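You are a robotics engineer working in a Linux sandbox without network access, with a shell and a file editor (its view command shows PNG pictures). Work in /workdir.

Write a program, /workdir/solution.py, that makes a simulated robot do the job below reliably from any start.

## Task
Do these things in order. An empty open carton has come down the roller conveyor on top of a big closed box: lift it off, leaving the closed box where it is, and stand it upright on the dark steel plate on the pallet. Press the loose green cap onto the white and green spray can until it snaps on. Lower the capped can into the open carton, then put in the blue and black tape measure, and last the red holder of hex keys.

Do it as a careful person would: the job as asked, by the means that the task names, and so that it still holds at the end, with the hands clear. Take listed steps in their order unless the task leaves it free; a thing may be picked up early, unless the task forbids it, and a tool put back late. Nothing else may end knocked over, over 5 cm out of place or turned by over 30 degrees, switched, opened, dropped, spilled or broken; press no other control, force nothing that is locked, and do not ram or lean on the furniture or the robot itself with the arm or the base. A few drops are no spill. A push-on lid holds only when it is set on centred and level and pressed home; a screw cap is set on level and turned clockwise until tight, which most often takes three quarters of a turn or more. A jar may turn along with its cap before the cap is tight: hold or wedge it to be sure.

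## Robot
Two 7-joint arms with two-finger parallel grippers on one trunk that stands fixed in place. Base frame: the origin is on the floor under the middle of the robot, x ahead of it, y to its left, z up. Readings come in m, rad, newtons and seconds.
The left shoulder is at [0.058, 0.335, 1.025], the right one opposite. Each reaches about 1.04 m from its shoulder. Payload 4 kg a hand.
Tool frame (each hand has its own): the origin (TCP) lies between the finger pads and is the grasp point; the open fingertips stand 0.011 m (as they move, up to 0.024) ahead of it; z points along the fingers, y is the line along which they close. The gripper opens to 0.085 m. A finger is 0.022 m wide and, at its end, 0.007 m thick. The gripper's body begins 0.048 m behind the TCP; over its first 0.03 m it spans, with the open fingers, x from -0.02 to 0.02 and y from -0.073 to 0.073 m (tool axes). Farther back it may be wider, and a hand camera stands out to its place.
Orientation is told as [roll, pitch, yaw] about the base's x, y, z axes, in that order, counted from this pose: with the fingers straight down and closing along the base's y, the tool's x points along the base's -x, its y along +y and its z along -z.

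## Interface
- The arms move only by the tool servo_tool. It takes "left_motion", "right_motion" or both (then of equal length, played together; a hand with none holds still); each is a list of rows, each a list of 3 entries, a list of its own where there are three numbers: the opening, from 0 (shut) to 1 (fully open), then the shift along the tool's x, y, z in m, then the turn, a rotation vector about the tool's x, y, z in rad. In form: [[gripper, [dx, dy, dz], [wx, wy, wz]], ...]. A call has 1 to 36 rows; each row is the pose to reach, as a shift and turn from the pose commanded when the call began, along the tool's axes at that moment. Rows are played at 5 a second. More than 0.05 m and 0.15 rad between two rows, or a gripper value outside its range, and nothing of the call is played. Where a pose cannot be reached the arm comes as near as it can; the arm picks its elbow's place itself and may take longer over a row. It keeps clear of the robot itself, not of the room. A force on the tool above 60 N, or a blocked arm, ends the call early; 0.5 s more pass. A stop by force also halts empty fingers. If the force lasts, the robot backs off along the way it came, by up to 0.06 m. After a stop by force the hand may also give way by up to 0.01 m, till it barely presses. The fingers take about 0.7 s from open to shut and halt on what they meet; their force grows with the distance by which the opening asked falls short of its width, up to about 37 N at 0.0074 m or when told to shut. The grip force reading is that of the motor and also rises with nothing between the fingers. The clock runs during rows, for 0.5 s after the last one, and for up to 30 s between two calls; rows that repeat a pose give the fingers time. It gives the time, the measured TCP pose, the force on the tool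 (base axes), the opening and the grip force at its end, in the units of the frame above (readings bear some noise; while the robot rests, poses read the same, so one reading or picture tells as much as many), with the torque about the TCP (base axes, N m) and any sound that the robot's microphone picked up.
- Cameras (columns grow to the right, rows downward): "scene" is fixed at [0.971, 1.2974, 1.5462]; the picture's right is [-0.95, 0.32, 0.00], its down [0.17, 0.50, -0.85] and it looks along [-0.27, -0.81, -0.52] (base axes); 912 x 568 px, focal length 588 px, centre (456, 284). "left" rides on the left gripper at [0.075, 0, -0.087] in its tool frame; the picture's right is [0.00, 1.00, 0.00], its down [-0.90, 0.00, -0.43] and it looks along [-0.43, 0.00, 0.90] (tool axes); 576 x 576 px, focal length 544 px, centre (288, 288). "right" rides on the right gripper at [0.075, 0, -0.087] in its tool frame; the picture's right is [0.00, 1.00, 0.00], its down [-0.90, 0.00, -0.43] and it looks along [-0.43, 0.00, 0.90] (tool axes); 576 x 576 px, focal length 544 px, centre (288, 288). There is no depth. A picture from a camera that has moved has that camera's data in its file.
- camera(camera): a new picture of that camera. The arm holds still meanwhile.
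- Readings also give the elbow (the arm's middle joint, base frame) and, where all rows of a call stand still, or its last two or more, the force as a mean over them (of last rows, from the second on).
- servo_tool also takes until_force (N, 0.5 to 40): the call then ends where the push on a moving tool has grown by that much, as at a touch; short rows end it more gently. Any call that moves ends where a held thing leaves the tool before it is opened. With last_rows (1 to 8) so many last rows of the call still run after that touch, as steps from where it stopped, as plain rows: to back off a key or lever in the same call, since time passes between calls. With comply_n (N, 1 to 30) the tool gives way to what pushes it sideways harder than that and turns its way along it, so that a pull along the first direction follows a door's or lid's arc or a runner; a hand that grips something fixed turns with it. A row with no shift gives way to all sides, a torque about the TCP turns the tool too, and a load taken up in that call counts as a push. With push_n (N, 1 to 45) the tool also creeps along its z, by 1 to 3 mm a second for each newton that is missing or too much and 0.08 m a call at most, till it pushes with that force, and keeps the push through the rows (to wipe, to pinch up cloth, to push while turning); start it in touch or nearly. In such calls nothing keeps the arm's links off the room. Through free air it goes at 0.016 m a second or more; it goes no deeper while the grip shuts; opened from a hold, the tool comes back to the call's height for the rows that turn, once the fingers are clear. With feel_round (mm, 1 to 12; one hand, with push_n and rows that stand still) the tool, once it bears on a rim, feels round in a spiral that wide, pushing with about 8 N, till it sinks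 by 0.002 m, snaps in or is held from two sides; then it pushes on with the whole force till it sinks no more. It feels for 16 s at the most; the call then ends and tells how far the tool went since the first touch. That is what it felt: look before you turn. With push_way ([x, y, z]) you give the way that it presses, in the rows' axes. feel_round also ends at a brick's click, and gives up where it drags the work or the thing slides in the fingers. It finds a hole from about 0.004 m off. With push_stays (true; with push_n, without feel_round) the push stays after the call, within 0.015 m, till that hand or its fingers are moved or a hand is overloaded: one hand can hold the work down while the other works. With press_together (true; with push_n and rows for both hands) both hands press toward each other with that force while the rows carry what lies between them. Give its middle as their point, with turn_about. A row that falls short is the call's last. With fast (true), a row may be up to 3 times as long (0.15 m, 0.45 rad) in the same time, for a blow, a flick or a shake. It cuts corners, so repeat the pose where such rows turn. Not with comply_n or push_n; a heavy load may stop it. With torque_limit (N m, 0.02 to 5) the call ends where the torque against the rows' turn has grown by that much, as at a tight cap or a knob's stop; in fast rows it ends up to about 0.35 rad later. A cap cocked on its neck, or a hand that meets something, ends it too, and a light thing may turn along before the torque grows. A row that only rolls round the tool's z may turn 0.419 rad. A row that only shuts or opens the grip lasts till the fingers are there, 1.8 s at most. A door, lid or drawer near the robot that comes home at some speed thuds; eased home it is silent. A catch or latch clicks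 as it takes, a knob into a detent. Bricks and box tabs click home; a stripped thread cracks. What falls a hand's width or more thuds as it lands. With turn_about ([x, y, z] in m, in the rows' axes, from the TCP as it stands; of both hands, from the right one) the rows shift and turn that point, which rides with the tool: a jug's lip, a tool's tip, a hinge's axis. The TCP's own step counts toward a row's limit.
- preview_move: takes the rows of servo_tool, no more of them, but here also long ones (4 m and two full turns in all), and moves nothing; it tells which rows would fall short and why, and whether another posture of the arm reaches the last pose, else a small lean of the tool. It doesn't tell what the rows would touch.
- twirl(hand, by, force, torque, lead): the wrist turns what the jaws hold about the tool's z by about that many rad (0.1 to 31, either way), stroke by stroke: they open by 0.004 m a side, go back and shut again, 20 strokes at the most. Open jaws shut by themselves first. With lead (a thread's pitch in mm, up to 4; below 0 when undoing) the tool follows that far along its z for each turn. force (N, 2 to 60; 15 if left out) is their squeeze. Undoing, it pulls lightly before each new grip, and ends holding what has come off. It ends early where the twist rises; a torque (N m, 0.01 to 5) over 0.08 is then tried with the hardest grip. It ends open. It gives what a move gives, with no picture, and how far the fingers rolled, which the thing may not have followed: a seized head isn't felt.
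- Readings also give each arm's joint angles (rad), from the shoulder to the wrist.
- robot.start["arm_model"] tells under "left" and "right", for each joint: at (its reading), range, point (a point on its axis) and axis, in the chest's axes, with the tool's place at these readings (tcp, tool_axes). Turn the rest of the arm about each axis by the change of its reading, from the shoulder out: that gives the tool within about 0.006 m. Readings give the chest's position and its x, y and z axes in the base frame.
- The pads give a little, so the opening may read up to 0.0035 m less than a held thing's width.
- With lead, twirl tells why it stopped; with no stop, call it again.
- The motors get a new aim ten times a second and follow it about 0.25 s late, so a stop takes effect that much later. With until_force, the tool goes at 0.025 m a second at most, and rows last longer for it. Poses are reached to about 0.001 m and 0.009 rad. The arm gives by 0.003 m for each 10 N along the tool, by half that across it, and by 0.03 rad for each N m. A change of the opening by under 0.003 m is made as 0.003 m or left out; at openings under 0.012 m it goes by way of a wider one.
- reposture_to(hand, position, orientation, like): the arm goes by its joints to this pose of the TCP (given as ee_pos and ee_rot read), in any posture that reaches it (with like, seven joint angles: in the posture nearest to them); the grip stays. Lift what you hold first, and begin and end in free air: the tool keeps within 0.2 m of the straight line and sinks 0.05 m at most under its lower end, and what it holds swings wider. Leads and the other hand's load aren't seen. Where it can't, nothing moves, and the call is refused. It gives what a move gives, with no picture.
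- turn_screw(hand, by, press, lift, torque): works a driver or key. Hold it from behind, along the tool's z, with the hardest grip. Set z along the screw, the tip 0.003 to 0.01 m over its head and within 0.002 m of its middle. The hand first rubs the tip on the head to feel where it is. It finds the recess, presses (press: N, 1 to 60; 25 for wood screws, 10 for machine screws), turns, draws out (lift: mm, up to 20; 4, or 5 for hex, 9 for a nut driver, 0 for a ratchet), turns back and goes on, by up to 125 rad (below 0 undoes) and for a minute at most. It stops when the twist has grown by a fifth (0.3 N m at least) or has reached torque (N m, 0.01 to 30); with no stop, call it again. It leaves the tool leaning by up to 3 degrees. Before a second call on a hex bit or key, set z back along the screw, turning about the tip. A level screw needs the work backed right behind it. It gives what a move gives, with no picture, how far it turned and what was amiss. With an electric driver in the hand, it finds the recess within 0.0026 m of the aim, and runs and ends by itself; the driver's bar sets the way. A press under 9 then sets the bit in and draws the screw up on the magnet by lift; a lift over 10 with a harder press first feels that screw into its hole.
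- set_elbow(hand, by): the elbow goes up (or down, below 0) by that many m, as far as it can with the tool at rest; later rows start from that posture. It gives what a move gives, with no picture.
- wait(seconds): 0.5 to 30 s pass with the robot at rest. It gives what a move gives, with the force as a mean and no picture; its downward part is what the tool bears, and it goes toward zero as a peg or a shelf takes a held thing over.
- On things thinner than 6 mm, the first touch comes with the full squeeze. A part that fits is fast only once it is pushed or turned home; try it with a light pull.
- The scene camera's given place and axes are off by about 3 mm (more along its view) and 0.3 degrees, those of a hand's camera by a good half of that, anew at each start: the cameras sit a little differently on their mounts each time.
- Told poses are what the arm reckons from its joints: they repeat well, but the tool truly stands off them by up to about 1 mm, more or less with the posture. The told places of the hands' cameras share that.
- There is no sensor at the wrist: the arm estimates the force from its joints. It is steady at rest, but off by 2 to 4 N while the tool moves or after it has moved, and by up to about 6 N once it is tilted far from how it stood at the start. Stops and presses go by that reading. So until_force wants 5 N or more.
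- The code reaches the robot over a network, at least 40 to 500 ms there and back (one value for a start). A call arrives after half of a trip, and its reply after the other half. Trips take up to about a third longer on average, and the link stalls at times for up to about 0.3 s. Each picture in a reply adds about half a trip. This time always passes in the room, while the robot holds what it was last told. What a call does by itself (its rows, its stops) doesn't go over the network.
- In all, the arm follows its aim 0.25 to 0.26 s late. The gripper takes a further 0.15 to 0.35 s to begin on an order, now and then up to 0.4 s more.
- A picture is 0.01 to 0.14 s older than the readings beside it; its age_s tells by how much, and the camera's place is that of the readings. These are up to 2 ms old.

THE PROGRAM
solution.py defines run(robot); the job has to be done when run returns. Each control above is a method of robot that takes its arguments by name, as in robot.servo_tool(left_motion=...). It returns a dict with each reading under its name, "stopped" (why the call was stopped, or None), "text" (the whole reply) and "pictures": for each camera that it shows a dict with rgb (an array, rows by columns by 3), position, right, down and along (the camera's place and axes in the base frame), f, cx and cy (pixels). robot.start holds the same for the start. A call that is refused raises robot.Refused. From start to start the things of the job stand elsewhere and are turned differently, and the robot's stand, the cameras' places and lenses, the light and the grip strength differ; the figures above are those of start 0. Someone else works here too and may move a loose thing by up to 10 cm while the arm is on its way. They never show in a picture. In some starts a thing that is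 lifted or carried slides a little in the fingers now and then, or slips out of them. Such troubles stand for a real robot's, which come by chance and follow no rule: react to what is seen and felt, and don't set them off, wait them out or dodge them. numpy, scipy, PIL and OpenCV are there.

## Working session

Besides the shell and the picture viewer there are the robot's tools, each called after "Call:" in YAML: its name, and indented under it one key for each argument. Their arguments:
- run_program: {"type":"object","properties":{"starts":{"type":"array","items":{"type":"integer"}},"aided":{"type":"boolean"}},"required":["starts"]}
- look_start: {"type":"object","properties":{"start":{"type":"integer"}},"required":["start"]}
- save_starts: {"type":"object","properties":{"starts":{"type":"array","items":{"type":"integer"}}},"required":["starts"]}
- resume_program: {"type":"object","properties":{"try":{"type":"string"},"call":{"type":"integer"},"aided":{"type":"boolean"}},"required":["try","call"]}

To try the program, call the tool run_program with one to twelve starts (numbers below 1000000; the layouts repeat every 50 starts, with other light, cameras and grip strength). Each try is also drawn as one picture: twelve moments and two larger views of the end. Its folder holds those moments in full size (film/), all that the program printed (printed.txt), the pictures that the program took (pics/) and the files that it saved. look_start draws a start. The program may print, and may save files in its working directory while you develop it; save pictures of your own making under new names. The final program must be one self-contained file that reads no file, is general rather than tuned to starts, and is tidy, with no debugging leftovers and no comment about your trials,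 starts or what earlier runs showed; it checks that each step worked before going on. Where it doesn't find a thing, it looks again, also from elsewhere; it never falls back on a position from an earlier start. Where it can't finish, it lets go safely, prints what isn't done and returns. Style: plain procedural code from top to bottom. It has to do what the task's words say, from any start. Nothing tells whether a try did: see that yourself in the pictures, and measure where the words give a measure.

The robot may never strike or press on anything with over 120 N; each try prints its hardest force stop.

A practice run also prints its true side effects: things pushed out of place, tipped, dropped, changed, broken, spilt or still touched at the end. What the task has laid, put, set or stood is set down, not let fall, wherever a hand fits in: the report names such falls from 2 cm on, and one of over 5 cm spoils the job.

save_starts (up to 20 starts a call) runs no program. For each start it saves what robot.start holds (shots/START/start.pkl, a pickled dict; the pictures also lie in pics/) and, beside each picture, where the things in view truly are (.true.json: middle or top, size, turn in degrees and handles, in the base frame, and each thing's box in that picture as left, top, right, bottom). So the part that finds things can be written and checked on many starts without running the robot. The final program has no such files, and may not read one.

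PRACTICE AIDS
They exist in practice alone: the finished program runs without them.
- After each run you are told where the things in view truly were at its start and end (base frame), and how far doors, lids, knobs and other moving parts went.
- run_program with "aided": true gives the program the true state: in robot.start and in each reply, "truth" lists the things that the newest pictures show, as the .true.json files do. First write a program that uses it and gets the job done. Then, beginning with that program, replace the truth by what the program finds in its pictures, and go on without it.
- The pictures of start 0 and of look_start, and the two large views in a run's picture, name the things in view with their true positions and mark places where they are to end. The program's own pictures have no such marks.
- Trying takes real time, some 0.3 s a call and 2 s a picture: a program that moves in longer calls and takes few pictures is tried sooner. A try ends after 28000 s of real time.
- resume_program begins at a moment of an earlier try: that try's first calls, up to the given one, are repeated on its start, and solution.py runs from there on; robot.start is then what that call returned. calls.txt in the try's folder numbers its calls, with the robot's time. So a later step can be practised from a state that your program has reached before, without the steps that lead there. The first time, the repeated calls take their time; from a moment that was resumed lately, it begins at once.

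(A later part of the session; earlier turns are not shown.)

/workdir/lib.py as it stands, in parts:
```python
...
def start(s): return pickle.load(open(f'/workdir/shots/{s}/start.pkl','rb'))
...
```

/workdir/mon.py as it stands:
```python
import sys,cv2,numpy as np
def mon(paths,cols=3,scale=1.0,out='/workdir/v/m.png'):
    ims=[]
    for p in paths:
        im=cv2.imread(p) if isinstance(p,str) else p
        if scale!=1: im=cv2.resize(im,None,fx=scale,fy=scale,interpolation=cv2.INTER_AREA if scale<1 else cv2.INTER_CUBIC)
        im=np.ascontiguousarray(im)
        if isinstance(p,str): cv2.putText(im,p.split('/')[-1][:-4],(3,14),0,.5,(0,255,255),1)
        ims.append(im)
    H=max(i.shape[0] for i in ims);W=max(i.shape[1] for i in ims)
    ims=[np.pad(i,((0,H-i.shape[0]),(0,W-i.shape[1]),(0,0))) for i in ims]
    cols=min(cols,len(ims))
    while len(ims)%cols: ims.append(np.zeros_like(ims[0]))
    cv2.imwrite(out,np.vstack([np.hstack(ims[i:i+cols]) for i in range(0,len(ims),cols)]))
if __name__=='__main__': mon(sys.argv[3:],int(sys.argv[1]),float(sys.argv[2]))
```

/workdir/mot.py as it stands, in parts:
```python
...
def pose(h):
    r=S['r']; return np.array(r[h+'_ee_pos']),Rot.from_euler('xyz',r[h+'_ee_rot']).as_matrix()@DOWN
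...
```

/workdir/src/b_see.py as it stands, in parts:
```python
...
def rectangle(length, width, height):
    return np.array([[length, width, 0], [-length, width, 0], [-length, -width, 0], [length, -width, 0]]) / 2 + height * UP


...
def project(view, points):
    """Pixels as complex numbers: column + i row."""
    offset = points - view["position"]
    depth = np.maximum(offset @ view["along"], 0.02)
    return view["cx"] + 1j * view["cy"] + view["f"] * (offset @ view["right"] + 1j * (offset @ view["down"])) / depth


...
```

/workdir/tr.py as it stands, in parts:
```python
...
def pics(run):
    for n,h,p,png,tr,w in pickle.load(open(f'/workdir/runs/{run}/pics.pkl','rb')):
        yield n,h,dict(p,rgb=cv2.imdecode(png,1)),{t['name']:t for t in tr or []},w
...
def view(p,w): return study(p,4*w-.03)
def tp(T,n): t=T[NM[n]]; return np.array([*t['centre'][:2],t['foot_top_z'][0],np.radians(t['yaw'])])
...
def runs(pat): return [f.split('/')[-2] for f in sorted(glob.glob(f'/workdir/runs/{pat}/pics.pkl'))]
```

```bash
cd /workdir && cat src/d_job.py
```

```text
# ---------------------------------------------------------------- keeping track of things

def look(hand):
    picture = state["robot"].camera(camera=hand)["pictures"][hand]
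    return study(picture, fingers_from=4 * state["reading"][hand + "_grip_width"] - 0.03)


def remember(name, pose):
    """Stores a pose, with the one of its two equal yaws that is nearer to the last."""
    if name in things:
        pose[3] = things[name][3] + wrap(2 * (pose[3] - things[name][3])) / 2
    things[name] = pose


def notice(views, name, within=np.inf, heights=None):
    """Looks for a thing in the views, at most that far from where it was, and tells whether it is there."""
    def allowed(points):
        usable = apart(points, things[name]) < within if name in things else apart(points, np.zeros(2)) < 1.4
        for other in things.keys() - {name, "carton"}:
            usable &= apart(points, things[other]) > 0.03
        return usable & on_plate(points) if heights is None else usable

    sightings = [detect(view, name, [state["plate"]] if heights is None else heights, allowed) for view in views]
    pose, fit = max(sightings, key=lambda sighting: sighting[1])
    if fit >= GOOD_FIT[name]:
        remember(name, pose)
    return fit >= GOOD_FIT[name]


def refit(views, name, pose, least, rise=0.0):
    """The thing's pose, refined close to the given one even where much of it is out of sight; None if it isn't there."""
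    length, width, _ = SIZES[name]
    spread = np.array([0.004, 0.004, rise, 0.03 * (length > width)])
    poses, _ = polish(views, name, np.tile(pose, (3, 1)), spread, 0.002, least, 6)
    poses, fits = polish(views, name, poses, spread / 3, 0.001, least)
    return poses[fits.argmax()] if fits.max() >= GOOD_FIT[name] else None


def on_plate(points):
    centre, margins = state["steel"]
    cells = np.argwhere(margins > 0)[:, ::-1] - MAP_HALF
    corners = cv2.convexHull(np.vstack([cells, [0, 0]]).astype(np.int32))[:, 0] * MAP_CELL + centre[:2]
    ways = flat(np.linspace(0, 2 * np.pi, 36))[:, :2].T
    return (points[:, :2] @ ways < (corners @ ways).max(0) + 0.1).all(1)


def look_over(target, distance):
    move("right", overlook("right", target, distance))
    return look("right")


def find(name):
    """Looks for a thing on the plate: where it was last seen, and then all round."""
    if name in things and notice([look_over(things[name][:3] + SIZES[name][2] / 2 * UP, 0.48)], name):
        return
    for degrees, radius in NEAR_LOOKS + SURVEY_LOOKS + FAR_LOOKS:
        swing("right", overlook("right", around("right", degrees, radius, state["plate"] + 0.05), 0.52))
        if notice([look("right")], name):
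            return
    raise Mishap(f"the {name} is nowhere to be seen")


def survey():
    """Finds the plate's height, its bare part and the things on it."""
    views, fits = [], []
    for degrees, radius in SURVEY_LOOKS:
        swing("right", overlook("right", around("right", degrees, radius, PLATE_HEIGHTS.mean()), 0.63))
        views.append(look("right"))
    for degrees, radius in [(None, None)] + NEAR_LOOKS + FAR_LOOKS:
        if degrees is not None:
            swing("right", overlook("right", around("right", degrees, radius, PLATE_HEIGHTS.mean()), 0.55))
            views.append(look("right"))
        fits += [detect(view, "cap", PLATE_HEIGHTS, lambda points: apart(points, np.zeros(2)) < 1.4) for view in views[len(fits):]]
        best = np.argmax([fit for _, fit in fits])
        if fits[best][1] >= GOOD_FIT["cap"]:
            break
    else:
        raise Mishap("the cap is nowhere to be seen")
    things["cap"] = fits[best][0]
    state["plate"] = things["cap"][2]
    state["steel"] = things["cap"][:3], bare_steel(views, things["cap"][:3])
    for name in ("keys", "tape", "can"):
        if not notice(views, name):
            find(name)


# ---------------------------------------------------------------- the carton

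def wall_hold(carton, heading, reach_in, tilt):
    """Tool pose astride the middle of the wall that lies reach_in to the right of the carton's middle, seen along heading."""
    depth = min(0.024, 0.048 * np.cos(tilt) - 0.02 * np.sin(tilt) - 0.01)
    return carton[:3] + (reach_in + 0.004) * flat(heading - np.pi / 2) + (CARTON[2] - depth) * UP, tool_axes(heading, tilt)


def drawn_back(hand, pose, distance):
    point, axes = pose
    return within_reach(hand, point - distance * axes[:, 2], axes), axes


def close_on_wall(hand, pose):
    """Slides the open fingers down over a wall of the carton and shuts them."""
    move(hand, drawn_back(hand, pose, 0.065), speed=0.6)
    stopped = slide(hand, pose[0] - tool_pose(hand)[0], until_force=8)
    if (stopped and np.linalg.norm(pose[0] - tool_pose(hand)[0]) > 0.012) or not 0.004 < grip(hand, 0) < 0.03:
        leave_wall(hand)
        raise Mishap(f"the {hand} hand missed the carton's wall")


def leave_wall(hand):
    grip(hand, 0.06)
    move(hand, drawn_back(hand, tool_pose(hand), 0.1), speed=0.6)


def holds_wall(hand):
    return state["opening"][hand] == 0 and state["reading"][hand + "_grip_width"] > 0.004


def rest_pose(hand, degrees):
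    return around(hand, degrees, 0.46, 1.2), tool_axes(np.radians(degrees), 0.1)


def find_carton():
    looks = [around("left", degrees, radius, CARTON_HEIGHTS.mean() + CARTON[2]) for degrees, radius in CARTON_LOOKS]
    if "carton" in things:
        looks.insert(0, things["carton"][:3] + CARTON[2] * UP)
    for target in looks:
        for distance in (0.58, 0.5, 0.54):
            swing("left", overlook("left", target, distance))
            if not notice([look("left")], "carton", heights=CARTON_HEIGHTS):
                break
            aimed, target = target, things["carton"][:3] + CARTON[2] * UP
            if distance < 0.58 and np.linalg.norm(target - aimed) < 0.02:
                return
    raise Mishap("the carton is nowhere to be seen")


def lift_carton():
    """The left hand takes the carton by its near wall and brings it before the chest."""
    if not holds_wall("left"):
        grip("left", 0.06)
        find_carton()
        toward = bearing("left", things["carton"][:3])
        things["carton"][3] = toward + wrap(2 * (things["carton"][3] - toward)) / 2
        holds = {tilt: wall_hold(things["carton"], things["carton"][3] - np.pi / 2, CARTON[0] / 2, tilt)
                 for tilt in np.radians([30, 34, 38, 42])}
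        tilt = max(holds, key=lambda tilt: min(ease("left", *holds[tilt]), 0.4) - 0.1 * tilt)
        swing("left", drawn_back("left", holds[tilt], 0.2))
        move("left", drawn_back("left", holds[tilt], 0.12))
        carton = refit([look("left")], "carton", things["carton"], 0.12)
        if carton is None:
            raise Mishap("the carton is no longer where it was")
        close_on_wall("left", wall_hold(carton, carton[3] - np.pi / 2, CARTON[0] / 2, tilt))
        point, axes = tool_pose("left")
        state["carton in hand"] = (carton[:3] - point) @ yawed(tool_angles(axes)[0])
        clear = point + 0.03 * UP + 0.01 * flat(carton[3] - np.pi / 2)
        raised = clear + 0.17 * UP + 0.02 * flat(carton[3] - np.pi / 2) - np.outer(np.arange(0, 0.3, 0.02), flat(carton[3]))
        raised = raised[np.argmax(np.minimum(ease("left", raised, np.tile(axes, (len(raised), 1, 1))), 0.2))]
        move("left", (clear, axes), speed=0.3)
        move("left", (raised, axes), speed=0.6)
    point, axes = tool_pose("left")
    tilt = tool_angles(axes)[1]
    height = state["plate"] + SIZES["can"][2] + 0.05 - state["carton in hand"][2]
    move("left", (around("left", -10, 0.4, point[2]), tool_axes(np.radians(-70), tilt)),
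         (HANDOVER + height * UP, tool_axes(-np.pi / 2, tilt)), speed=0.7)
    if not holds_wall("left"):
        raise Mishap("the carton left the hand")


def carton_in(hand):
    """Pose of the carton that the hand holds."""
    point, axes = tool_pose(hand)
    heading = tool_angles(axes)[0]
    return np.append(point + yawed(heading) @ state["carton in hand"], heading + np.pi / 2 * (hand == "left"))


def hand_over():
    """The right hand takes the carton by a long wall and the left hand lets go."""
    if not holds_wall("left"):
        raise Mishap("the carton left the hand")
    carton = carton_in("left")
    grip("right", 0.07)
    hold = wall_hold(carton, carton[3], CARTON[1] / 2, RIGHT_WALL_TILT)
    move("right", drawn_back("right", hold, 0.17))
    seen = refit([look("right")], "carton", carton, 0.12, rise=0.003)
    carton = carton if seen is None else seen
    close_on_wall("right", wall_hold(carton, carton[3], CARTON[1] / 2, RIGHT_WALL_TILT))
    point, axes = tool_pose("right")
    state["carton in hand"] = (carton[:3] - point) @ yawed(tool_angles(axes)[0])
    leave_wall("left")
    move("left", rest_pose("left", 45))


def stand_carton():
    """The right hand stands the carton on the plate."""
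    if holds_wall("right"):
        offset = -state["carton in hand"]
        heading, middle = carton_stand(offset, RIGHT_WALL_TILT)
        things["carton"] = np.append(middle, heading)
        point, axes = middle + yawed(heading) @ offset, tool_axes(heading, RIGHT_WALL_TILT)
        move("right", (point + (SIZES["can"][2] + 0.05) * UP, axes), (point + 0.05 * UP, axes), speed=0.7)
        slide("right", -0.08 * UP, step=0.004, until_force=6)
        if abs(tool_pose("right")[0][2] - point[2]) > 0.028:
            raise Mishap("the carton did not come to rest on the plate")
        leave_wall("right")
    grip("right", FULL_OPENING)
    rise()
    check_carton()


def check_carton():
    """Looks at the carton on the plate."""
    for distance in (0.45, 0.55):
        view = look_over(things["carton"][:3] + CARTON[2] * UP, distance)
        if notice([view], "carton", heights=state["plate"] + np.array([-0.015, 0.015])):
            things["carton"][2] = state["plate"]
            return view
    raise Mishap("the carton does not stand upright on the plate")


# ---------------------------------------------------------------- the things on the plate

def held():
    """Name of the thing between the right fingers, if any."""
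    if state["held"] and state["reading"]["right_grip_width"] < state["opening"]["right"] + 0.0005:
        state["held"] = None
    return state["held"]


def rise():
    """Takes the right hand straight up until it and its load are over everything on the plate."""
    point, axes = tool_pose("right")
    height = state["plate"] + CARTON[2] + 0.035 + (hold_height(held(), 0) if held() else 0.035)
    if point[2] < height:
        move("right", (within_reach("right", point * LEVEL + height * UP, axes), axes), speed=0.7)


def take(name, turn, tilt):
    """Picks a thing up, after making sure from high up and from close by that it is still there."""
    planned = things[name].copy()
    grip("right", FULL_OPENING if abs(np.sin(turn)) > 0.1 else approach_opening(name))
    for stage in ("above", "ready"):
        axes, goal, ready, above = way_in(name, things[name] + [0, 0, 0, turn], tilt, False)
        move("right", (above if stage == "above" else ready, axes))
        view = look("right")
        pose = refit([view], name, things[name], 0.6, rise=0.002 * (name == "cap" and stage == "ready"))
        if pose is None or apart(pose, planned) > 0.02:
            raise Mishap(f"the {name} is no longer where it was")
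        things[name] = pose
    if name == "cap":
        set_plate_height(things[name][2])
    axes, goal, ready, above = way_in(name, things[name] + [0, 0, 0, turn], tilt, False)
    move("right", (ready, axes))
    stopped = slide("right", goal - tool_pose("right")[0], until_force=8)
    if stopped and np.linalg.norm(goal - tool_pose("right")[0]) > 0.008:
        raise Mishap(f"the fingers met something on their way to the {name}")
    width = grip("right", CAP_GRIP if name == "cap" else 0)
    if not -0.01 < width - SIZES[name][1] < 0.012 + 0.03 * abs(np.sin(turn)) * (SIZES[name][0] > SIZES[name][1]):
        grip("right", approach_opening(name))
        raise Mishap(f"the fingers did not close on the {name}")
    state["held"], state["tilt"] = name, tilt
    axes, goal, ready, above = way_in(name, things[name] + [0, 0, 0, turn], tilt, True)
    move("right", (ready, axes), speed=0.4)
    move("right", (above, axes), speed=0.7)
    if not held():
        raise Mishap(f"the {name} left the hand")


def set_plate_height(height):
    state["plate"] = height
    for pose in things.values():
        pose[2] = height


def let_go(name):
    grip("right", state["reading"]["right_grip_width"] + 0.014)
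    state["held"] = None


def set_down(name, places):
    """Lowers the held thing onto the best of the places until it rests there, and lets go."""
    pose, worth = best_place(name, places, state["tilt"])
    if worth <= 0:
        raise Mishap(f"no room for the {name}")
    axes, goal, ready, above = way_in(name, pose, state["tilt"], True)
    move("right", (above, axes), (ready, axes), speed=0.7)
    slide("right", goal - ready + 0.012 * UP, until_force=7)
    if tool_pose("right")[0][2] < goal[2] + 0.014:
        slide("right", -0.03 * UP, step=0.002, until_force=5)
    if not held():
        raise Mishap(f"the {name} left the hand")
    if tool_pose("right")[0][2] > goal[2] + 0.018:
        raise Mishap(f"the {name} met something on its way down")
    let_go(name)
    remember(name, pose)
    move("right", (ready, axes), (above, axes), speed=0.6)


def cap_can():
    """Presses the cap onto the can until it snaps."""
    if not held():
        if state["doubt"]:
            find("cap")
            find("can")
        seats = ways_to_hold("cap", things["can"] + [0, 0, CAP_SEAT, 0])
        turn, tilt, worth = best_hold("cap", (seats, np.zeros(len(seats))), TILTS, ignore=["can"])
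        if worth <= 0:
            raise Mishap("no way to bring the cap to the can")
        take("cap", turn, tilt)
    tilt = state["tilt"]
    for _ in range(3):
        aimed = things["can"].copy()
        seats = ways_to_hold("cap", aimed + [0, 0, CAP_SEAT, 0])
        axes = tool_axes(best_place("cap", (seats, np.zeros(len(seats))), tilt, ["can"])[0][3], tilt)
        lookout = aimed[:3] + SIZES["can"][2] * UP - axes @ [0.042 - 0.01 * tilt, 0, 0.11 + 0.06 * tilt]
        move("right", (within_reach("right", lookout, axes), axes), speed=0.8)
        view = look("right")
        cap = refit([view], "cap", np.append(tool_pose("right")[0] - hold_height("cap", tilt) * UP, 0), 0.25, rise=0.002)
        if cap is None:
            raise Mishap("the cap does not sit right in the fingers")
        view = beyond_load(view)
        can = refit([view], "can", aimed, 0.6)
        if can is not None:
            things["can"] = can
            break
        move("right", overlook("right", aimed[:3] + 0.08 * UP - 0.1 * flat(bearing("right", aimed[:3])), 0.5))
        notice([beyond_load(look("right"))], "can")
    else:
        raise Mishap("the can is no longer where it was")
    home = tool_pose("right")[0] + can[:3] + CAP_SEAT * UP - cap[:3]
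    move("right", (home + 0.05 * UP, axes), speed=0.6)
    if slide("right", home + 0.012 * UP - tool_pose("right")[0], until_force=7):
        raise Mishap("the cap met the can too early")
    grip("right", 0)
    slide("right", -0.03 * UP, step=0.001, until_force=22)
    if "snap" not in str(state["reading"].get("heard")):
        raise Mishap("the cap did not snap on")
    grip("right", FULL_OPENING)
    state["held"] = None
    things["capped can"] = things.pop("can")
    del things["cap"]
    rise()


def pack(name):
    """Puts a thing into the carton; one that lies awkwardly far off is first brought nearer."""
    if not held():
        if state["doubt"]:
            find(name)
        if in_carton(things[name]):
            return
        turn, tilt, worth = best_hold(name, carton_places(name), TILTS)
        if worth < 0.25 and apart(things[name], SHOULDER["right"]) > 0.68 or worth <= 0:
            turn, tilt, worth = best_hold(name, near_places(name), FAR_TILTS, SKEWS)
            if worth <= 0:
                raise Mishap(f"the {name} is out of reach")
            take(name, turn, tilt)
            set_down(name, near_places(name))
            find(name)
            turn, tilt, worth = best_hold(name, carton_places(name), TILTS)
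        take(name, turn, tilt)
    set_down(name, carton_places(name))
    grip("right", FULL_OPENING)
    view = check_carton()
    if not notice([view], name, 0.04, heights=[state["plate"] + 0.004]) or not in_carton(things[name]):
        raise Mishap(f"the {name} is not to be seen in the carton")


def attempt(step, *arguments):
    """Does a step, starting it afresh after a mishap; tells whether it was done."""
    state["doubt"] = False
    for _ in range(ATTEMPTS):
        try:
            if state["doubt"] and step not in (survey, lift_carton, hand_over):
                rise()
            step(*arguments)
            return True
        except Mishap as mishap:
            print(mishap)
            state["doubt"] = True
    return False


def free_arms():
    """Turns both wrists away from their stops, with the left hand out of the right one's way."""
    move("left", rest_pose("left", 25))
    point, axes = tool_pose("right")
    move("right", (around("right", 10, 0.44, 1.19), tool_axes(np.radians(10), 0.0)))


def run(robot):
    state.update(robot=robot, reading=robot.start, opening={"left": FULL_OPENING, "right": FULL_OPENING}, held=None)
    things.clear()
    steps = [("freeing the arms", free_arms), ("looking over the plate", survey), ("lifting the carton", lift_carton),
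             ("handing it over", hand_over), ("standing it on the plate", stand_carton), ("capping the can", cap_can),
             ("packing the can", pack, "capped can"), ("packing the tape measure", pack, "tape"),
             ("packing the hex keys", pack, "keys")]
    for number, (_, step, *arguments) in enumerate(steps):
        if not attempt(step, *arguments):
            print("Not done:", ", ".join(entry[0] for entry in steps[number:]))
            return
    print("All done.")
```

```bash
cd /workdir && cat src/z_dev.py build.sh sl.sh ml.sh tr.py; ls runs | tail -30
```

```text
# ---- development logging
import pickle as _pk, traceback as _tb
_NM={'cap':'lid','can':'chain lube can','capped can':'chain lube can','tape':'tape measure','keys':'hex key set','carton':'open cardboard box'}
_T={}; _PICS=[]
def _log(*a):
    open('log.txt','a').write('%6.1f '%state['reading'].get('time',0)+' '.join(str(np.round(x,3)) if isinstance(x,(np.ndarray,float,np.floating)) else str(x) for x in a)+'\n')
def _err(name,pose):
    t=_T.get(_NM[name])
    if pose is None or t is None: return ''
    z=t['foot_top_z'][0]; return 'err %s yaw %.0f tilt %s'%(np.round((pose[:3]-[*t['centre'][:2],z])*1000,1),np.degrees(wrap(2*(pose[3]-np.radians(t['yaw']))))/2*(SIZES[name][0]>SIZES[name][1]),t.get('tilt'))
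class _Robot:
    def __init__(s,r): s.r=r; s.start=r.start; s.Refused=r.Refused; s.n=0
    def __getattr__(s,k):
        def f(**kw):
            try: r=getattr(s.r,k)(**kw)
            except s.r.Refused as e: _log('REFUSED',k,e); raise
            s.n+=1
            if k=='camera':
                _T.clear(); _T.update({t['name']:t for t in r.get('truth',[])}); p=r['pictures'][kw['camera']]
                _PICS.append((s.n,kw['camera'],{a:b for a,b in p.items() if a!='rgb'},cv2.imencode('.png',p['rgb'])[1],r.get('truth'),state['reading'][kw['camera']+'_grip_width']))
                _log('#%d'%s.n,'PIC',kw['camera'])
            else:
                h=kw.get('hand') or ('left' if 'left_motion' in kw else 'right'); state['reading']=r
                _log('#%d'%s.n,k[:5],h[0],len(kw.get(h+'_motion',[])),np.array(r[h+'_ee_pos']),'w%.4f'%r[h+'_grip_width'],'F',np.round(r[h+'_contact_force']),'q',np.round(r[h+'_joint angles'],1),r.get('heard') or '',r['stopped'] or '')
            return r
        return f
_detect,_polish,_refit,_run,_best_hold,_best_place,_attempt=detect,polish,refit,run,best_hold,best_place,attempt
def detect(view,name,heights,allowed):
    pose,fit=_detect(view,name,heights,allowed)
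    if pose is not None: _log('   detect',name,'%.2f'%fit,pose,_err(name,pose))
    return pose,fit
def polish(*a,**k):
    r=_polish(*a,**k); state['_last']=(r[0][r[1].argmax()],r[1].max()); return r
def refit(views,name,*a,**k):
    r=_refit(views,name,*a,**k); pose,fit=state['_last']; _log('   refit',name,'%.2f'%fit,pose,_err(name,pose)); return r
def best_hold(name,*a,**k):
    r=_best_hold(name,*a,**k); _log('   hold',name,'turn %.0f tilt %.0f worth %.2f'%(np.degrees(r[0]),np.degrees(r[1]),r[2])); return r
def attempt(step,*a):
    _log('STEP',step.__name__,*a); return _attempt(step,*a)
_Mishap=Mishap
class Mishap(_Mishap):
    def __init__(s,m): super().__init__(m); _log('MISHAP',m)
def run(robot):
    try: _run(_Robot(robot))
    except Exception: print(_tb.format_exc()[-600:]); _log(_tb.format_exc())
    _pk.dump(_PICS,open('pics.pkl','wb'))
#!/bin/sh
cd /workdir
if [ "$1" = final ]; then cat src/a_base.py src/b_see.py src/c_plan.py src/d_job.py > solution.py
else cat src/a_base.py src/b_see.py src/c_plan.py src/d_job.py src/z_dev.py $1 > solution.py; fi
python3 -c "import ast;ast.parse(open('solution.py').read())" && wc -l solution.py
#!/bin/sh
# short log: sl.sh run from to
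sed -e 's/  */ /g' -e 's/\[ /[/g' -e 's/ \]/]/g' -e 's/ q \[[^]]*\]//' -e 's/(the readings.*//' -e 's/; the commanded.*//' -e 's/stopped in row/row/' runs/$1/log.txt | grep -v PIC | awk -v a=${2:-0} -v b=${3:-9999} '$1>=a && $1<=b' | cut -c1-${4:-125}
#!/bin/sh
# lines before the first N mishaps
echo "== $1"; sed -e 's/  */ /g' -e 's/\[ /[/g' -e 's/ \]/]/g' -e 's/(the readings.*//' -e 's/; the commanded.*//' -e 's/stopped in row/row/' runs/$1/log.txt | grep -v PIC | grep -m ${3:-1} -B ${2:-4} MISHAP | cut -c1-150
import sys,time,glob,pickle
from lib import *
from mon import mon
exec(''.join(open('/workdir/src/'+f).read() for f in('a_base.py','b_see.py','c_plan.py','d_job.py')))
NM={'cap':'lid','can':'chain lube can','capped can':'chain lube can','tape':'tape measure','keys':'hex key set','carton':'open cardboard box'}
def pics(run):
    for n,h,p,png,tr,w in pickle.load(open(f'/workdir/runs/{run}/pics.pkl','rb')):
        yield n,h,dict(p,rgb=cv2.imdecode(png,1)),{t['name']:t for t in tr or []},w
def pic(run,k): return next(x for x in pics(run) if x[0]==k)
def view(p,w): return study(p,4*w-.03)
def tp(T,n): t=T[NM[n]]; return np.array([*t['centre'][:2],t['foot_top_z'][0],np.radians(t['yaw'])])
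def draw(v,n,pose,im=None,col=(0,255,255)):
    im=v['rgb'][:,:,::-1].copy() if im is None else im
    for o in LOOKS[n][0]:
        for p in silhouette(v,o,pose[None])[0][0]:
            if abs(p)<3000: cv2.circle(im,(int(p.real),int(p.imag)),2,col,-1)
    return im
def runs(pat): return [f.split('/')[-2] for f in sorted(glob.glob(f'/workdir/runs/{pat}/pics.pkl'))]
007_start0
008_start0
009_start0
011_start2
011_start34
012_start1
012_start12
012_start16
012_start27
012_start38
012_start4
012_start40
012_start44
012_start48
012_start8
013_start0
013_start17
013_start22
014_start13
014_start16
014_start2
014_start28
014_start32
014_start34
014_start35
014_start4
014_start40
014_start44
014_start49
014_start8
```

```bash
cd /workdir && cat > t1.py <<'E'
from tr import *
ims=[]
for run in ['014_start44','014_start49','014_start2','014_start13']:
    k=0
    for n,h,p,T,w in pics(run):
        if h!='right' or 'tape measure' not in T: continue
        v=view(p,w); pose=tp(T,'tape'); c=project(v,pose[:3]+[0,0,.035])
        if not(60<c.real<516 and 60<c.imag<330): continue
        x,y=int(c.real),int(c.imag)
        crop=p['rgb'][y-60:y+60,x-60:x+60,::-1]
        m=np.dstack([v['colours']['blue'],v['colours']['drab'],v['colours']['pale']]).astype(np.uint8)[y-60:y+60,x-60:x+60]*255
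        ims.append(cv2.resize(np.vstack([crop,m]),None,fx=1.6,fy=1.6,interpolation=cv2.INTER_NEAREST)); k+=1
        if k==2: break
cv2.imwrite('v/m.png',np.hstack(ims))
E
python3 t1.py
```

```text
(no output)
```

View /workdir/v/m.png

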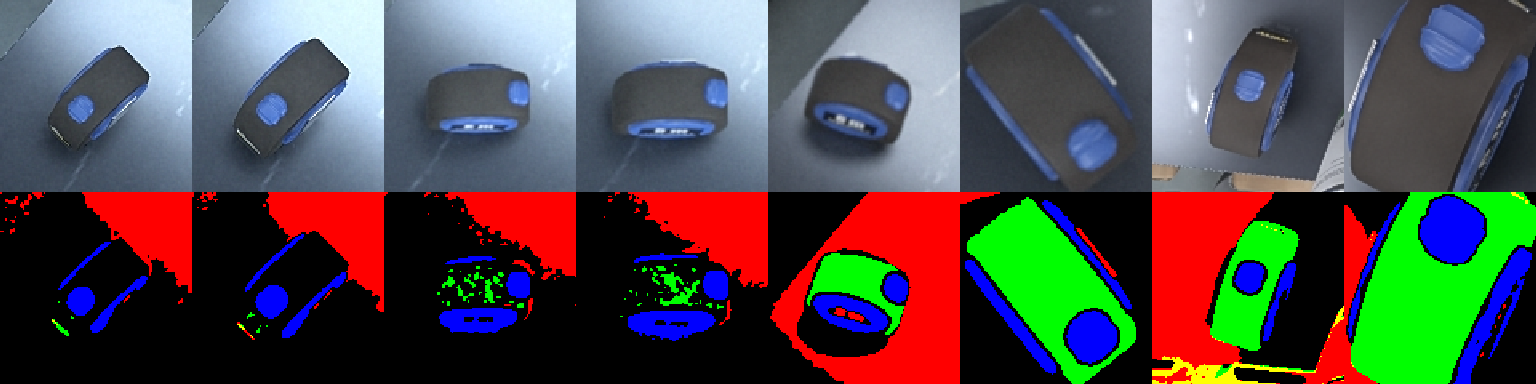

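```bash
cd /workdir && cat > t2.py <<'E'
from tr import *
def lr(px):
    m=np.median(np.log(px.reshape(-1,3).astype(float)+6),0); return np.array([np.exp(m.mean()),m[0]-m[2],m[1]-m.mean()])
for run in runs('01[1-4]*'):
    F=[];B=[];G=[];S=[]
    for n,h,p,T,w in pics(run):
        if h!='right': continue
        rgb=p['rgb']
        if w>0.083:
            F.append(lr(np.vstack([rgb[440:520,40:60],rgb[440:520,516:536]])))
            G.append(lr(rgb))
        if 'tape measure' in T:
            v=view(p,w); pose=tp(T,'tape'); c=project(v,pose[:3]+[0,0,.069])
            if 20<c.real<556 and 20<c.imag<330 and np.linalg.norm(pose[:3]-p['position'])<.7:
                x,y=int(c.real),int(c.imag); B.append(lr(rgb[y-2:y+3,x-2:x+3]))
    f=lambda A:(np.round(np.median(A,0),2),np.round(np.std(A,0)[1:],2)) if len(A) else None
    print(run,'fing',*f(F),'all',*f(G),'tape',*(f(B) or ''))
E
python3 t2.py | sed -e 's/  */ /g'
```

```text
013_start0 fing [60.18 -0.16 -0. ] [0.01 0. ] all [82.3 -0.23 -0.02] [0.06 0.03] tape [76.67 0. -0.01] [0.02 0. ]
013_start17 fing [58.98 -0.02 0.01] [0.01 0.01] all [91.18 -0.07 0.02] [0.13 0.01] tape [67.67 0.15 -0. ] [0.15 0.01]
013_start22 fing [67.15 -0.18 0.01] [0.01 0.01] all [98.22 -0.25 0. ] [0.08 0.02] tape [96.32 -0.03 0.01] [0.02 0. ]
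014_start13 fing [52.79 -0.08 -0.01] [0.01 0.01] all [84.97 -0.13 -0.02] [0.06 0.02] tape [80.97 0.07 -0.01] [0.02 0. ]
014_start16 fing [64.32 -0.05 -0. ] [0.01 0.01] all [108.8 -0.07 0. ] [0.1 0.02] tape [86.95 0.08 -0.01] [0. 0.01]
014_start2 fing [49.59 -0.14 0. ] [0.01 0.01] all [73.93 -0.21 -0.01] [0.06 0.02] tape [68.83 0.01 -0. ] [0.03 0. ]
014_start28 fing [54.9 -0.1 0.01] [0.01 0.01] all [92.81 -0.15 0.01] [0.14 0.03] tape [70.13 0.07 0. ] [0.03 0.01]
014_start32 fing [57.73 -0.15 0. ] [0.01 0.01] all [95.68 -0.2 0. ] [0.12 0.01] tape [95. 0.01 -0.01] [0. 0.]
014_start34 fing [69.92 -0.12 0. ] [0.01 0. ] all [95.85 -0.12 -0. ] [0.07 0.01] tape [74. 0.03 0. ] [0.01 0. ]
014_start35 fing [50.55 -0.23 -0.01] [0.01 0. ] all [74.69 -0.31 -0.02] [0.06 0.01] tape [71.14 -0.07 -0.01] [0.03 0.01]
014_start4 fing [66.65 -0.04 0.01] [0.01 0. ] all [89.14 -0.07 0. ] [0.06 0.02] tape [77.26 0.11 0.01] [0.07 0.01]
014_start40 fing [61.5 -0.04 0.01] [0.01 0.01] all [87.11 -0.07 0.01] [0.08 0.02] tape [65.27 0.09 0. ] [0.01 0. ]
014_start44 fing [58.56 -0.26 0.01] [0.01 0.01] all [93.79 -0.33 -0. ] [0.04 0.01] tape [89.9 -0.12 0. ] [0.01 0.01]
014_start49 fing [58.05 -0.24 0.01] [0.01 0.01] all [93.29 -0.32 -0. ] [0.04 0.01] tape [89.95 -0.09 0.01] [0.01 0. ]
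014_start8 fing [53.68 -0.1 0. ] [0.01 0. ] all [78.47 -0.17 -0.01] [0.09 0.02] tape [75.32 0.06 -0. ] [0.02 0. ]
```

```bash
cd /workdir && cat > t3.py <<'E'
from tr import *
import pickle
R=[];ims=[]
for s in range(50):
    S=pickle.load(open(f'shots/{s}/start.pkl','rb'))
    for h in('left','right'):
        p=S['pictures'][h]; rgb=p['rgb']
        u=np.array([[-.45,-.42],[.42,.45]])*p['f']+p['cx']; vv=np.array([.28,.42])*p['f']+p['cy']
        px=np.vstack([rgb[int(vv[0]):int(vv[1]),int(a):int(b)].reshape(-1,3) for a,b in u])
        L=np.log(px.astype(float)+6); m=np.median(L,0)
        R.append([s,h=='right',p['f'],np.exp(m.mean()),m[0]-m[2],m[1]-m.mean(),np.std(L[:,0]-L[:,2]),np.std(L.mean(1))])
        if s in(0,7,21) :
            im=rgb[:,:,::-1].copy()
            for a,b in u: cv2.rectangle(im,(int(a),int(vv[0])),(int(b),int(vv[1])),(0,255,255),1)
            ims.append(im[300:])
R=np.array(R); np.set_printoptions(suppress=True,precision=3)
print(R.min(0),R.max(0),R.mean(0),R.std(0),sep='\n')
print(np.corrcoef(R[::2,4],R[1::2,4])[0,1])
for s in (0,17,22,13,16,2,28,32,34,35,4,40,44,49,8): print(s,R[2*s+1,3:6],end='; ')
cv2.imwrite('v/m.png',np.vstack([np.hstack(ims[:3]),np.hstack(ims[3:])]))
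E
python3 t3.py
```

```text
[  0.      0.    544.     40.498  -0.293  -0.037   0.013   0.018]
[ 49.      1.    544.     74.446   0.037   0.012   0.061   0.246]
[ 24.5     0.5   544.     55.727  -0.131  -0.004   0.027   0.072]
[14.431  0.5    0.     5.664  0.057  0.008  0.008  0.035]
0.37913430282206706
0 [53.566 -0.148 -0.011]; 17 [54.319 -0.055 -0.006]; 22 [54.48  -0.203  0.01 ]; 13 [60.643 -0.066 -0.011]; 16 [59.298 -0.084 -0.005]; 2 [44.933 -0.134  0.001]; 28 [49.94  -0.12   0.001]; 32 [52.564 -0.151 -0.011]; 34 [57.216 -0.157 -0.004]; 35 [47.788 -0.228 -0.017]; 4 [61.898 -0.066  0.   ]; 40 [53.652 -0.056  0.006]; 44 [58.011 -0.258 -0.   ]; 49 [56.415 -0.231  0.01 ]; 8 [47.608 -0.116 -0.002]; 
```

View /workdir/v/m.png

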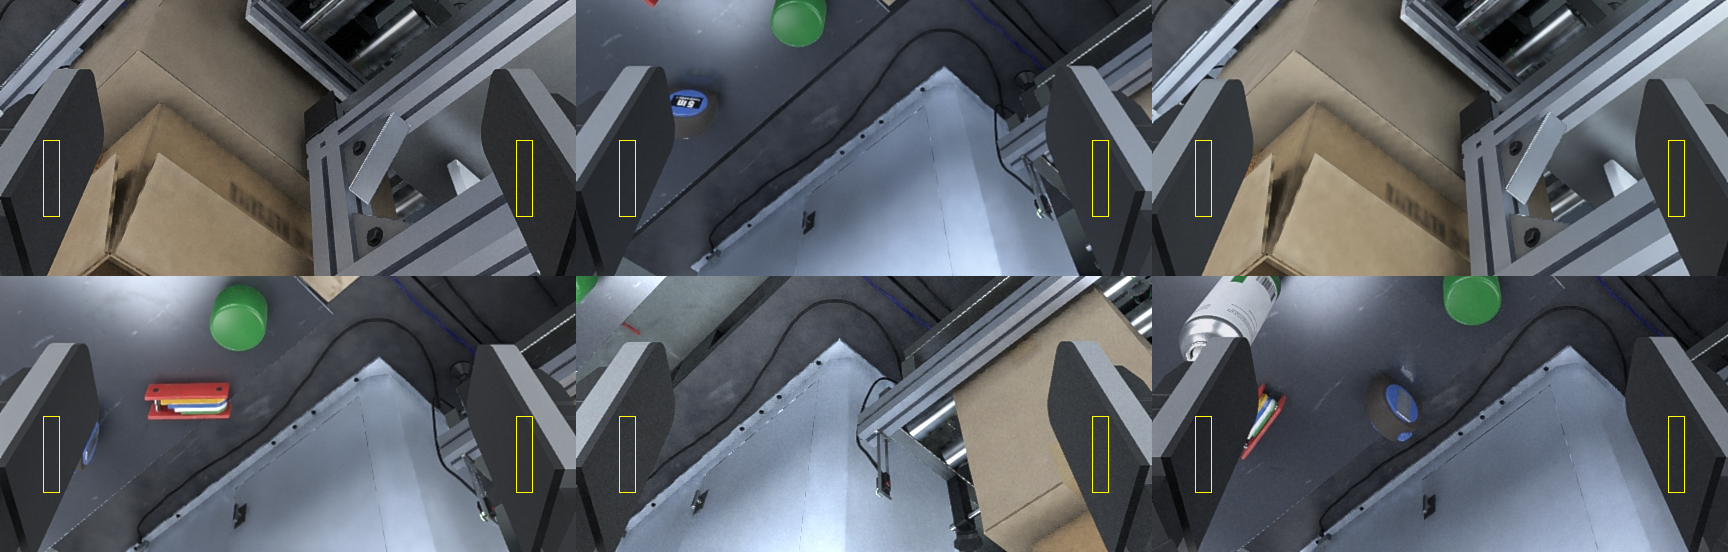

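```bash
cd /workdir && for r in 014_start16 014_start34 014_start40; do ./ml.sh $r 8 1; done; ./ml.sh 014_start32 6 2; grep -h -o "stopped in row.*" runs/014*/log.txt | sed -e 's/[0-9.]\+/N/g' | sort | uniq -c
```

```text
== 014_start16
 113.0 refit cap 0.75 [0.582 -0.071 0.973 0.] err [2.8 -0.4 -0.2] yaw -0 tilt 0
 113.0 refit can 0.59 [0.63 -0.041 0.728 0.] err [3.9 -0.9 -0.3] yaw 0 tilt 0
 115.2 #56 servo r 4 [0.629 -0.039 0.938] w0.0640 F [0. 1. 0.] q [0.3 0.8 -0.4 1.1 0.3 1.2 -0.1] 
 117.4 #57 servo r 8 [0.628 -0.04 0.9] w0.0659 F [1. 0. -0.] q [0.3 0.8 -0.4 1.1 0.3 1.1 -0.1] 
 118.4 #58 servo r 1 [0.628 -0.04 0.9] w0.0659 F [1. -0. -0.] q [0.3 0.8 -0.4 1.1 0.3 1.1 -0.1] 
 124.9 #59 servo r 30 [0.629 -0.039 0.882] w0.0659 F [-2. -0. 16.] q [0.3 0.8 -0.4 1.2 0.3 1. -0.1] snap 
 126.7 #60 servo r 1 [0.629 -0.039 0.882] w0.0847 F [0. 1. 1.] q [0.3 0.8 -0.4 1.2 0.3 1. -0.1] 
 128.1 #61 servo r 4 [0.628 -0.039 0.966] w0.0847 F [0. 1. -0.] q [0.3 0.8 -0.4 1. 0.3 1.2 -0.1] 
 128.1 MISHAP the right arm did not get through: it fell short
== 014_start34
 110.1 refit cap 0.68 [0.761 -0.165 0.957 0.] err [-0.4 0.5 -1.6] yaw -0 tilt 0
 110.1 refit can 0.59 [0.862 -0.139 0.723 0.] err [2.1 0.8 -4.7] yaw 0 tilt 0
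 112.6 #55 servo r 5 [0.863 -0.139 0.935] w0.0633 F [1. -1. -2.] q [0.1 1. -0.4 0.7 0.4 0.9 -0.1] 
 114.7 #56 servo r 8 [0.864 -0.142 0.897] w0.0651 F [0. 0. -1.] q [0.1 1.1 -0.4 0.7 0.4 0.8 -0.1] 
 115.7 #57 servo r 1 [0.864 -0.142 0.897] w0.0651 F [0. 0. -1.] q [0.1 1.1 -0.4 0.7 0.4 0.8 -0.1] 
 122.2 #58 servo r 30 [0.865 -0.14 0.888] w0.0651 F [-5. -1. 18.] q [0.1 1.1 -0.4 0.8 0.4 0.8 -0.1] snap 
 124.4 #59 servo r 1 [0.865 -0.14 0.888] w0.0852 F [1. -0. -1.] q [0.1 1.1 -0.4 0.8 0.4 0.8 -0.1] 
 125.6 #60 servo r 3 [0.864 -0.14 0.952] w0.0852 F [1. -1. -2.] q [0.1 1. -0.4 0.6 0.4 1. -0.1] 
 125.6 MISHAP the right arm did not get through: it fell short
== 014_start40
 122.0 #52 servo r 6 [0.64 0.217 0.98] w0.0641 F [1. 1. 1.] q [0.6 0.8 -0.4 1.2 0.6 0.4 -0.4] 
 123.9 #53 servo r 6 [0.714 0.045 0.976] w0.0641 F [-1. 1. 2.] q [0.4 0.7 -0.2 1.4 0.5 0.3 -0.4] 
 123.9 refit cap 0.64 [0.718 0.044 0.932 0.] err [1.1 -1.1 -8.3] yaw -0 tilt 0
 123.9 refit can 0.43 [0.838 0.114 0.727 0.] err [3.1 1. -1.5] yaw 0 tilt 0
 127.5 #55 servo r 6 [0.835 0.113 0.951] w0.0641 F [-1. 1. 3.] q [0.4 1.1 -0.4 0.7 0.5 0.6 -0.2] 
 130.3 #56 servo r 8 [0.835 0.115 0.913] w0.0661 F [0. 1. 2.] q [0.4 1.1 -0.4 0.7 0.5 0.6 -0.3] 
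 132.2 #57 servo r 1 [0.834 0.116 0.913] w0.0661 F [1. 1. 2.] q [0.4 1.1 -0.4 0.7 0.5 0.6 -0.3] 
 139.0 #58 servo r 30 [0.835 0.115 0.896] w0.0661 F [-4. -1. 13.] q [0.4 1.1 -0.3 0.8 0.5 0.5 -0.3] 
 139.0 MISHAP the cap did not snap on
== 014_start32
 190.6 #83 servo r 4 [0.862 0.058 0.806] w0.0660 F [-3. -2. -2.] q [0.3 1.2 -0.2 1.1 0.3 -0.2 -0.1] 
 190.6 refit tape 0.50 [0.917 0.092 0.725 0.545] err [-1.7 -1.1 -3.3] yaw 0 tilt 1
 192.3 #85 servo r 1 [0.862 0.058 0.808] w0.0660 F [-2. -2. -2.] q [0.3 1.2 -0.1 1.1 0.3 -0.2 -0.1] 
 196.3 #86 servo r 16 [0.918 0.091 0.77] w0.0660 F [-2. -4. 0.] q [0.3 1.5 -0.3 0.7 0.4 0. -0.1] 
 197.7 #87 servo r 1 [0.918 0.092 0.77] w0.0320 F [-2. -4. 1.] q [0.3 1.5 -0.3 0.7 0.4 0. -0.1] 
 199.1 #88 servo r 3 [0.914 0.09 0.8] w0.0320 F [-2. -3. -6.] q [0.3 1.4 -0.3 0.7 0.4 0.1 -0.1] 
 199.1 MISHAP the right arm did not get through: it fell short
 201.6 #89 servo r 6 [0.908 0.088 0.899] w0.0320 F [-1. -1. -4.] q [0.3 1.3 -0.4 0.6 0.4 0.4 -0.] row 6 (right hand): the arm was blocked
 201.6 MISHAP the right arm did not get through: row 6 (right hand): the arm was blocked
      4 stopped in row N (right hand): the arm was blocked; the commanded pose is now the measured one
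     35 stopped in row N (right hand): the force on the tool changed by as much as was asked; the commanded pose now lies on the row's line, as far along as the tool got
```

```bash
cd /workdir && for r in 013_start0 013_start17 013_start22 014_start2 014_start4 014_start8 014_start13 014_start28 014_start35; do echo $r; ./sl.sh $r | grep -B3 -A2 snap | cut -c1-110; done
```

```text
013_start0
 138.2 #66 servo r 3 [0.425 -0.377 0.934] w0.0636 F [-0. -0. 0.] 
 140.9 #67 servo r 8 [0.424 -0.376 0.895] w0.0653 F [-1. 0. 3.] 
 142.2 #68 servo r 1 [0.424 -0.376 0.895] w0.0653 F [-1. 0. 3.] 
 148.0 #69 servo r 30 [0.424 -0.376 0.882] w0.0653 F [0. -1. 2.] snap row 26 (right hand): the force on the to
 149.2 #70 servo r 1 [0.424 -0.376 0.882] w0.0848 F [1. -1. 1.] 
 151.4 #71 servo r 4 [0.424 -0.376 0.975] w0.0848 F [2. 1. 2.] 
013_start17
 128.9 #55 servo r 4 [0.62 0.036 0.923] w0.0640 F [-1. -2. 1.] 
 131.2 #56 servo r 8 [0.619 0.035 0.884] w0.0660 F [-2. -1. 2.] 
 132.4 #57 servo r 1 [0.619 0.035 0.884] w0.0660 F [-2. -1. 2.] 
 139.2 #58 servo r 30 [0.621 0.035 0.872] w0.0660 F [-1. 0. -2.] snap row 30 (right hand): the force on the to
 140.6 #59 servo r 1 [0.62 0.035 0.874] w0.0852 F [-2. -2. 0.] 
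 142.3 #60 servo r 4 [0.62 0.035 0.967] w0.0852 F [-2. -2. 1.] 
013_start22
 123.7 #52 servo r 3 [0.441 -0.351 0.934] w0.0637 F [-2. 0. -2.] 
 126.1 #53 servo r 8 [0.44 -0.353 0.896] w0.0648 F [-3. 3. -2.] 
 128.1 #54 servo r 1 [0.44 -0.353 0.897] w0.0648 F [-3. 3. -2.] 
 133.6 #55 servo r 30 [0.44 -0.352 0.885] w0.0648 F [-4. 1. -0.] snap row 23 (right hand): the force on the to
 135.0 #56 servo r 1 [0.441 -0.352 0.885] w0.0847 F [-2. 1. -1.] 
 136.4 #57 servo r 3 [0.44 -0.353 0.976] w0.0847 F [-1. 1. -2.] 
014_start2
 118.3 #55 servo r 3 [0.506 -0.539 0.936] w0.0637 F [-0. 1. 2.] 
 120.5 #56 servo r 8 [0.506 -0.537 0.898] w0.0651 F [-1. -1. 1.] 
 121.6 #57 servo r 1 [0.506 -0.537 0.898] w0.0651 F [-0. -0. 0.] 
 127.1 #58 servo r 30 [0.505 -0.538 0.887] w0.0651 F [0. -1. 5.] snap row 25 (right hand): the force on the to
 128.3 #59 servo r 1 [0.505 -0.537 0.886] w0.0851 F [1. -1. 1.] 
 130.2 #60 servo r 3 [0.505 -0.538 0.976] w0.0851 F [1. -2. 2.] 
014_start4
 127.3 #55 servo r 4 [0.598 -0.153 0.936] w0.0632 F [2. -3. 0.] 
 130.1 #56 servo r 8 [0.597 -0.155 0.896] w0.0653 F [1. 1. 2.] 
 131.2 #57 servo r 1 [0.597 -0.155 0.896] w0.0653 F [1. 1. 2.] 
 137.5 #58 servo r 30 [0.598 -0.155 0.885] w0.0653 F [-0. -1. 2.] snap row 28 (right hand): the force on the t
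 139.0 #59 servo r 1 [0.597 -0.154 0.884] w0.0852 F [1. 0. 1.] 
 140.7 #60 servo r 4 [0.598 -0.155 0.977] w0.0852 F [4. 0. -0.] 
014_start8
 138.3 #58 servo r 3 [0.402 -0.375 0.937] w0.0636 F [1. 0. 1.] 
 140.6 #59 servo r 8 [0.402 -0.375 0.899] w0.0652 F [1. -0. 1.] 
 142.5 #60 servo r 1 [0.402 -0.375 0.899] w0.0652 F [1. -0. 0.] 
 148.3 #61 servo r 30 [0.402 -0.375 0.885] w0.0652 F [-1. 1. 1.] snap row 25 (right hand): the force on the to
 149.8 #62 servo r 1 [0.402 -0.375 0.885] w0.0852 F [0. 1. -0.] 
 151.3 #63 servo r 3 [0.402 -0.374 0.976] w0.0852 F [-0. 0. 0.] 
014_start13
 139.8 #59 servo r 3 [0.311 -0.453 0.93] w0.0640 F [-0. -0. 1.] 
 142.3 #60 servo r 8 [0.31 -0.453 0.894] w0.0660 F [0. 0. 0.] 
 143.6 #61 servo r 1 [0.31 -0.453 0.894] w0.0660 F [0. 0. 0.] 
 148.3 #62 servo r 30 [0.31 -0.453 0.885] w0.0660 F [-1. 1. 2.] snap row 19 (right hand): the force on the too
 149.8 #63 servo r 1 [0.31 -0.453 0.885] w0.0852 F [0. 0. 0.] 
 151.2 #64 servo r 3 [0.309 -0.453 0.976] w0.0852 F [0. -0. -1.] 
014_start28
 131.1 #55 servo r 4 [0.484 -0.052 0.939] w0.0640 F [1. 0. -2.] 
 133.7 #56 servo r 8 [0.482 -0.052 0.901] w0.0659 F [2. 1. 0.] 
 135.2 #57 servo r 1 [0.484 -0.052 0.902] w0.0659 F [1. 0. -0.] 
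 142.0 #58 servo r 30 [0.484 -0.051 0.881] w0.0659 F [-0. -2. 14.] snap 
 143.8 #59 servo r 1 [0.484 -0.051 0.881] w0.0851 F [3. 1. -2.] 
 145.4 #60 servo r 4 [0.484 -0.052 0.968] w0.0851 F [1. 0. -1.] 
014_start35
 118.7 #53 servo r 3 [0.633 -0.455 0.936] w0.0633 F [-1. -1. 0.] 
 121.5 #54 servo r 8 [0.634 -0.454 0.899] w0.0652 F [1. -1. -0.] 
 122.7 #55 servo r 1 [0.634 -0.454 0.899] w0.0652 F [1. -1. -0.] 
 129.5 #56 servo r 30 [0.634 -0.454 0.885] w0.0652 F [-0. -1. 2.] snap row 30 (right hand): the force on the t
 131.0 #57 servo r 1 [0.633 -0.454 0.885] w0.0851 F [0. 0. 0.] 
 132.2 #58 servo r 3 [0.634 -0.455 0.976] w0.0851 F [0. -1. 0.] 
```

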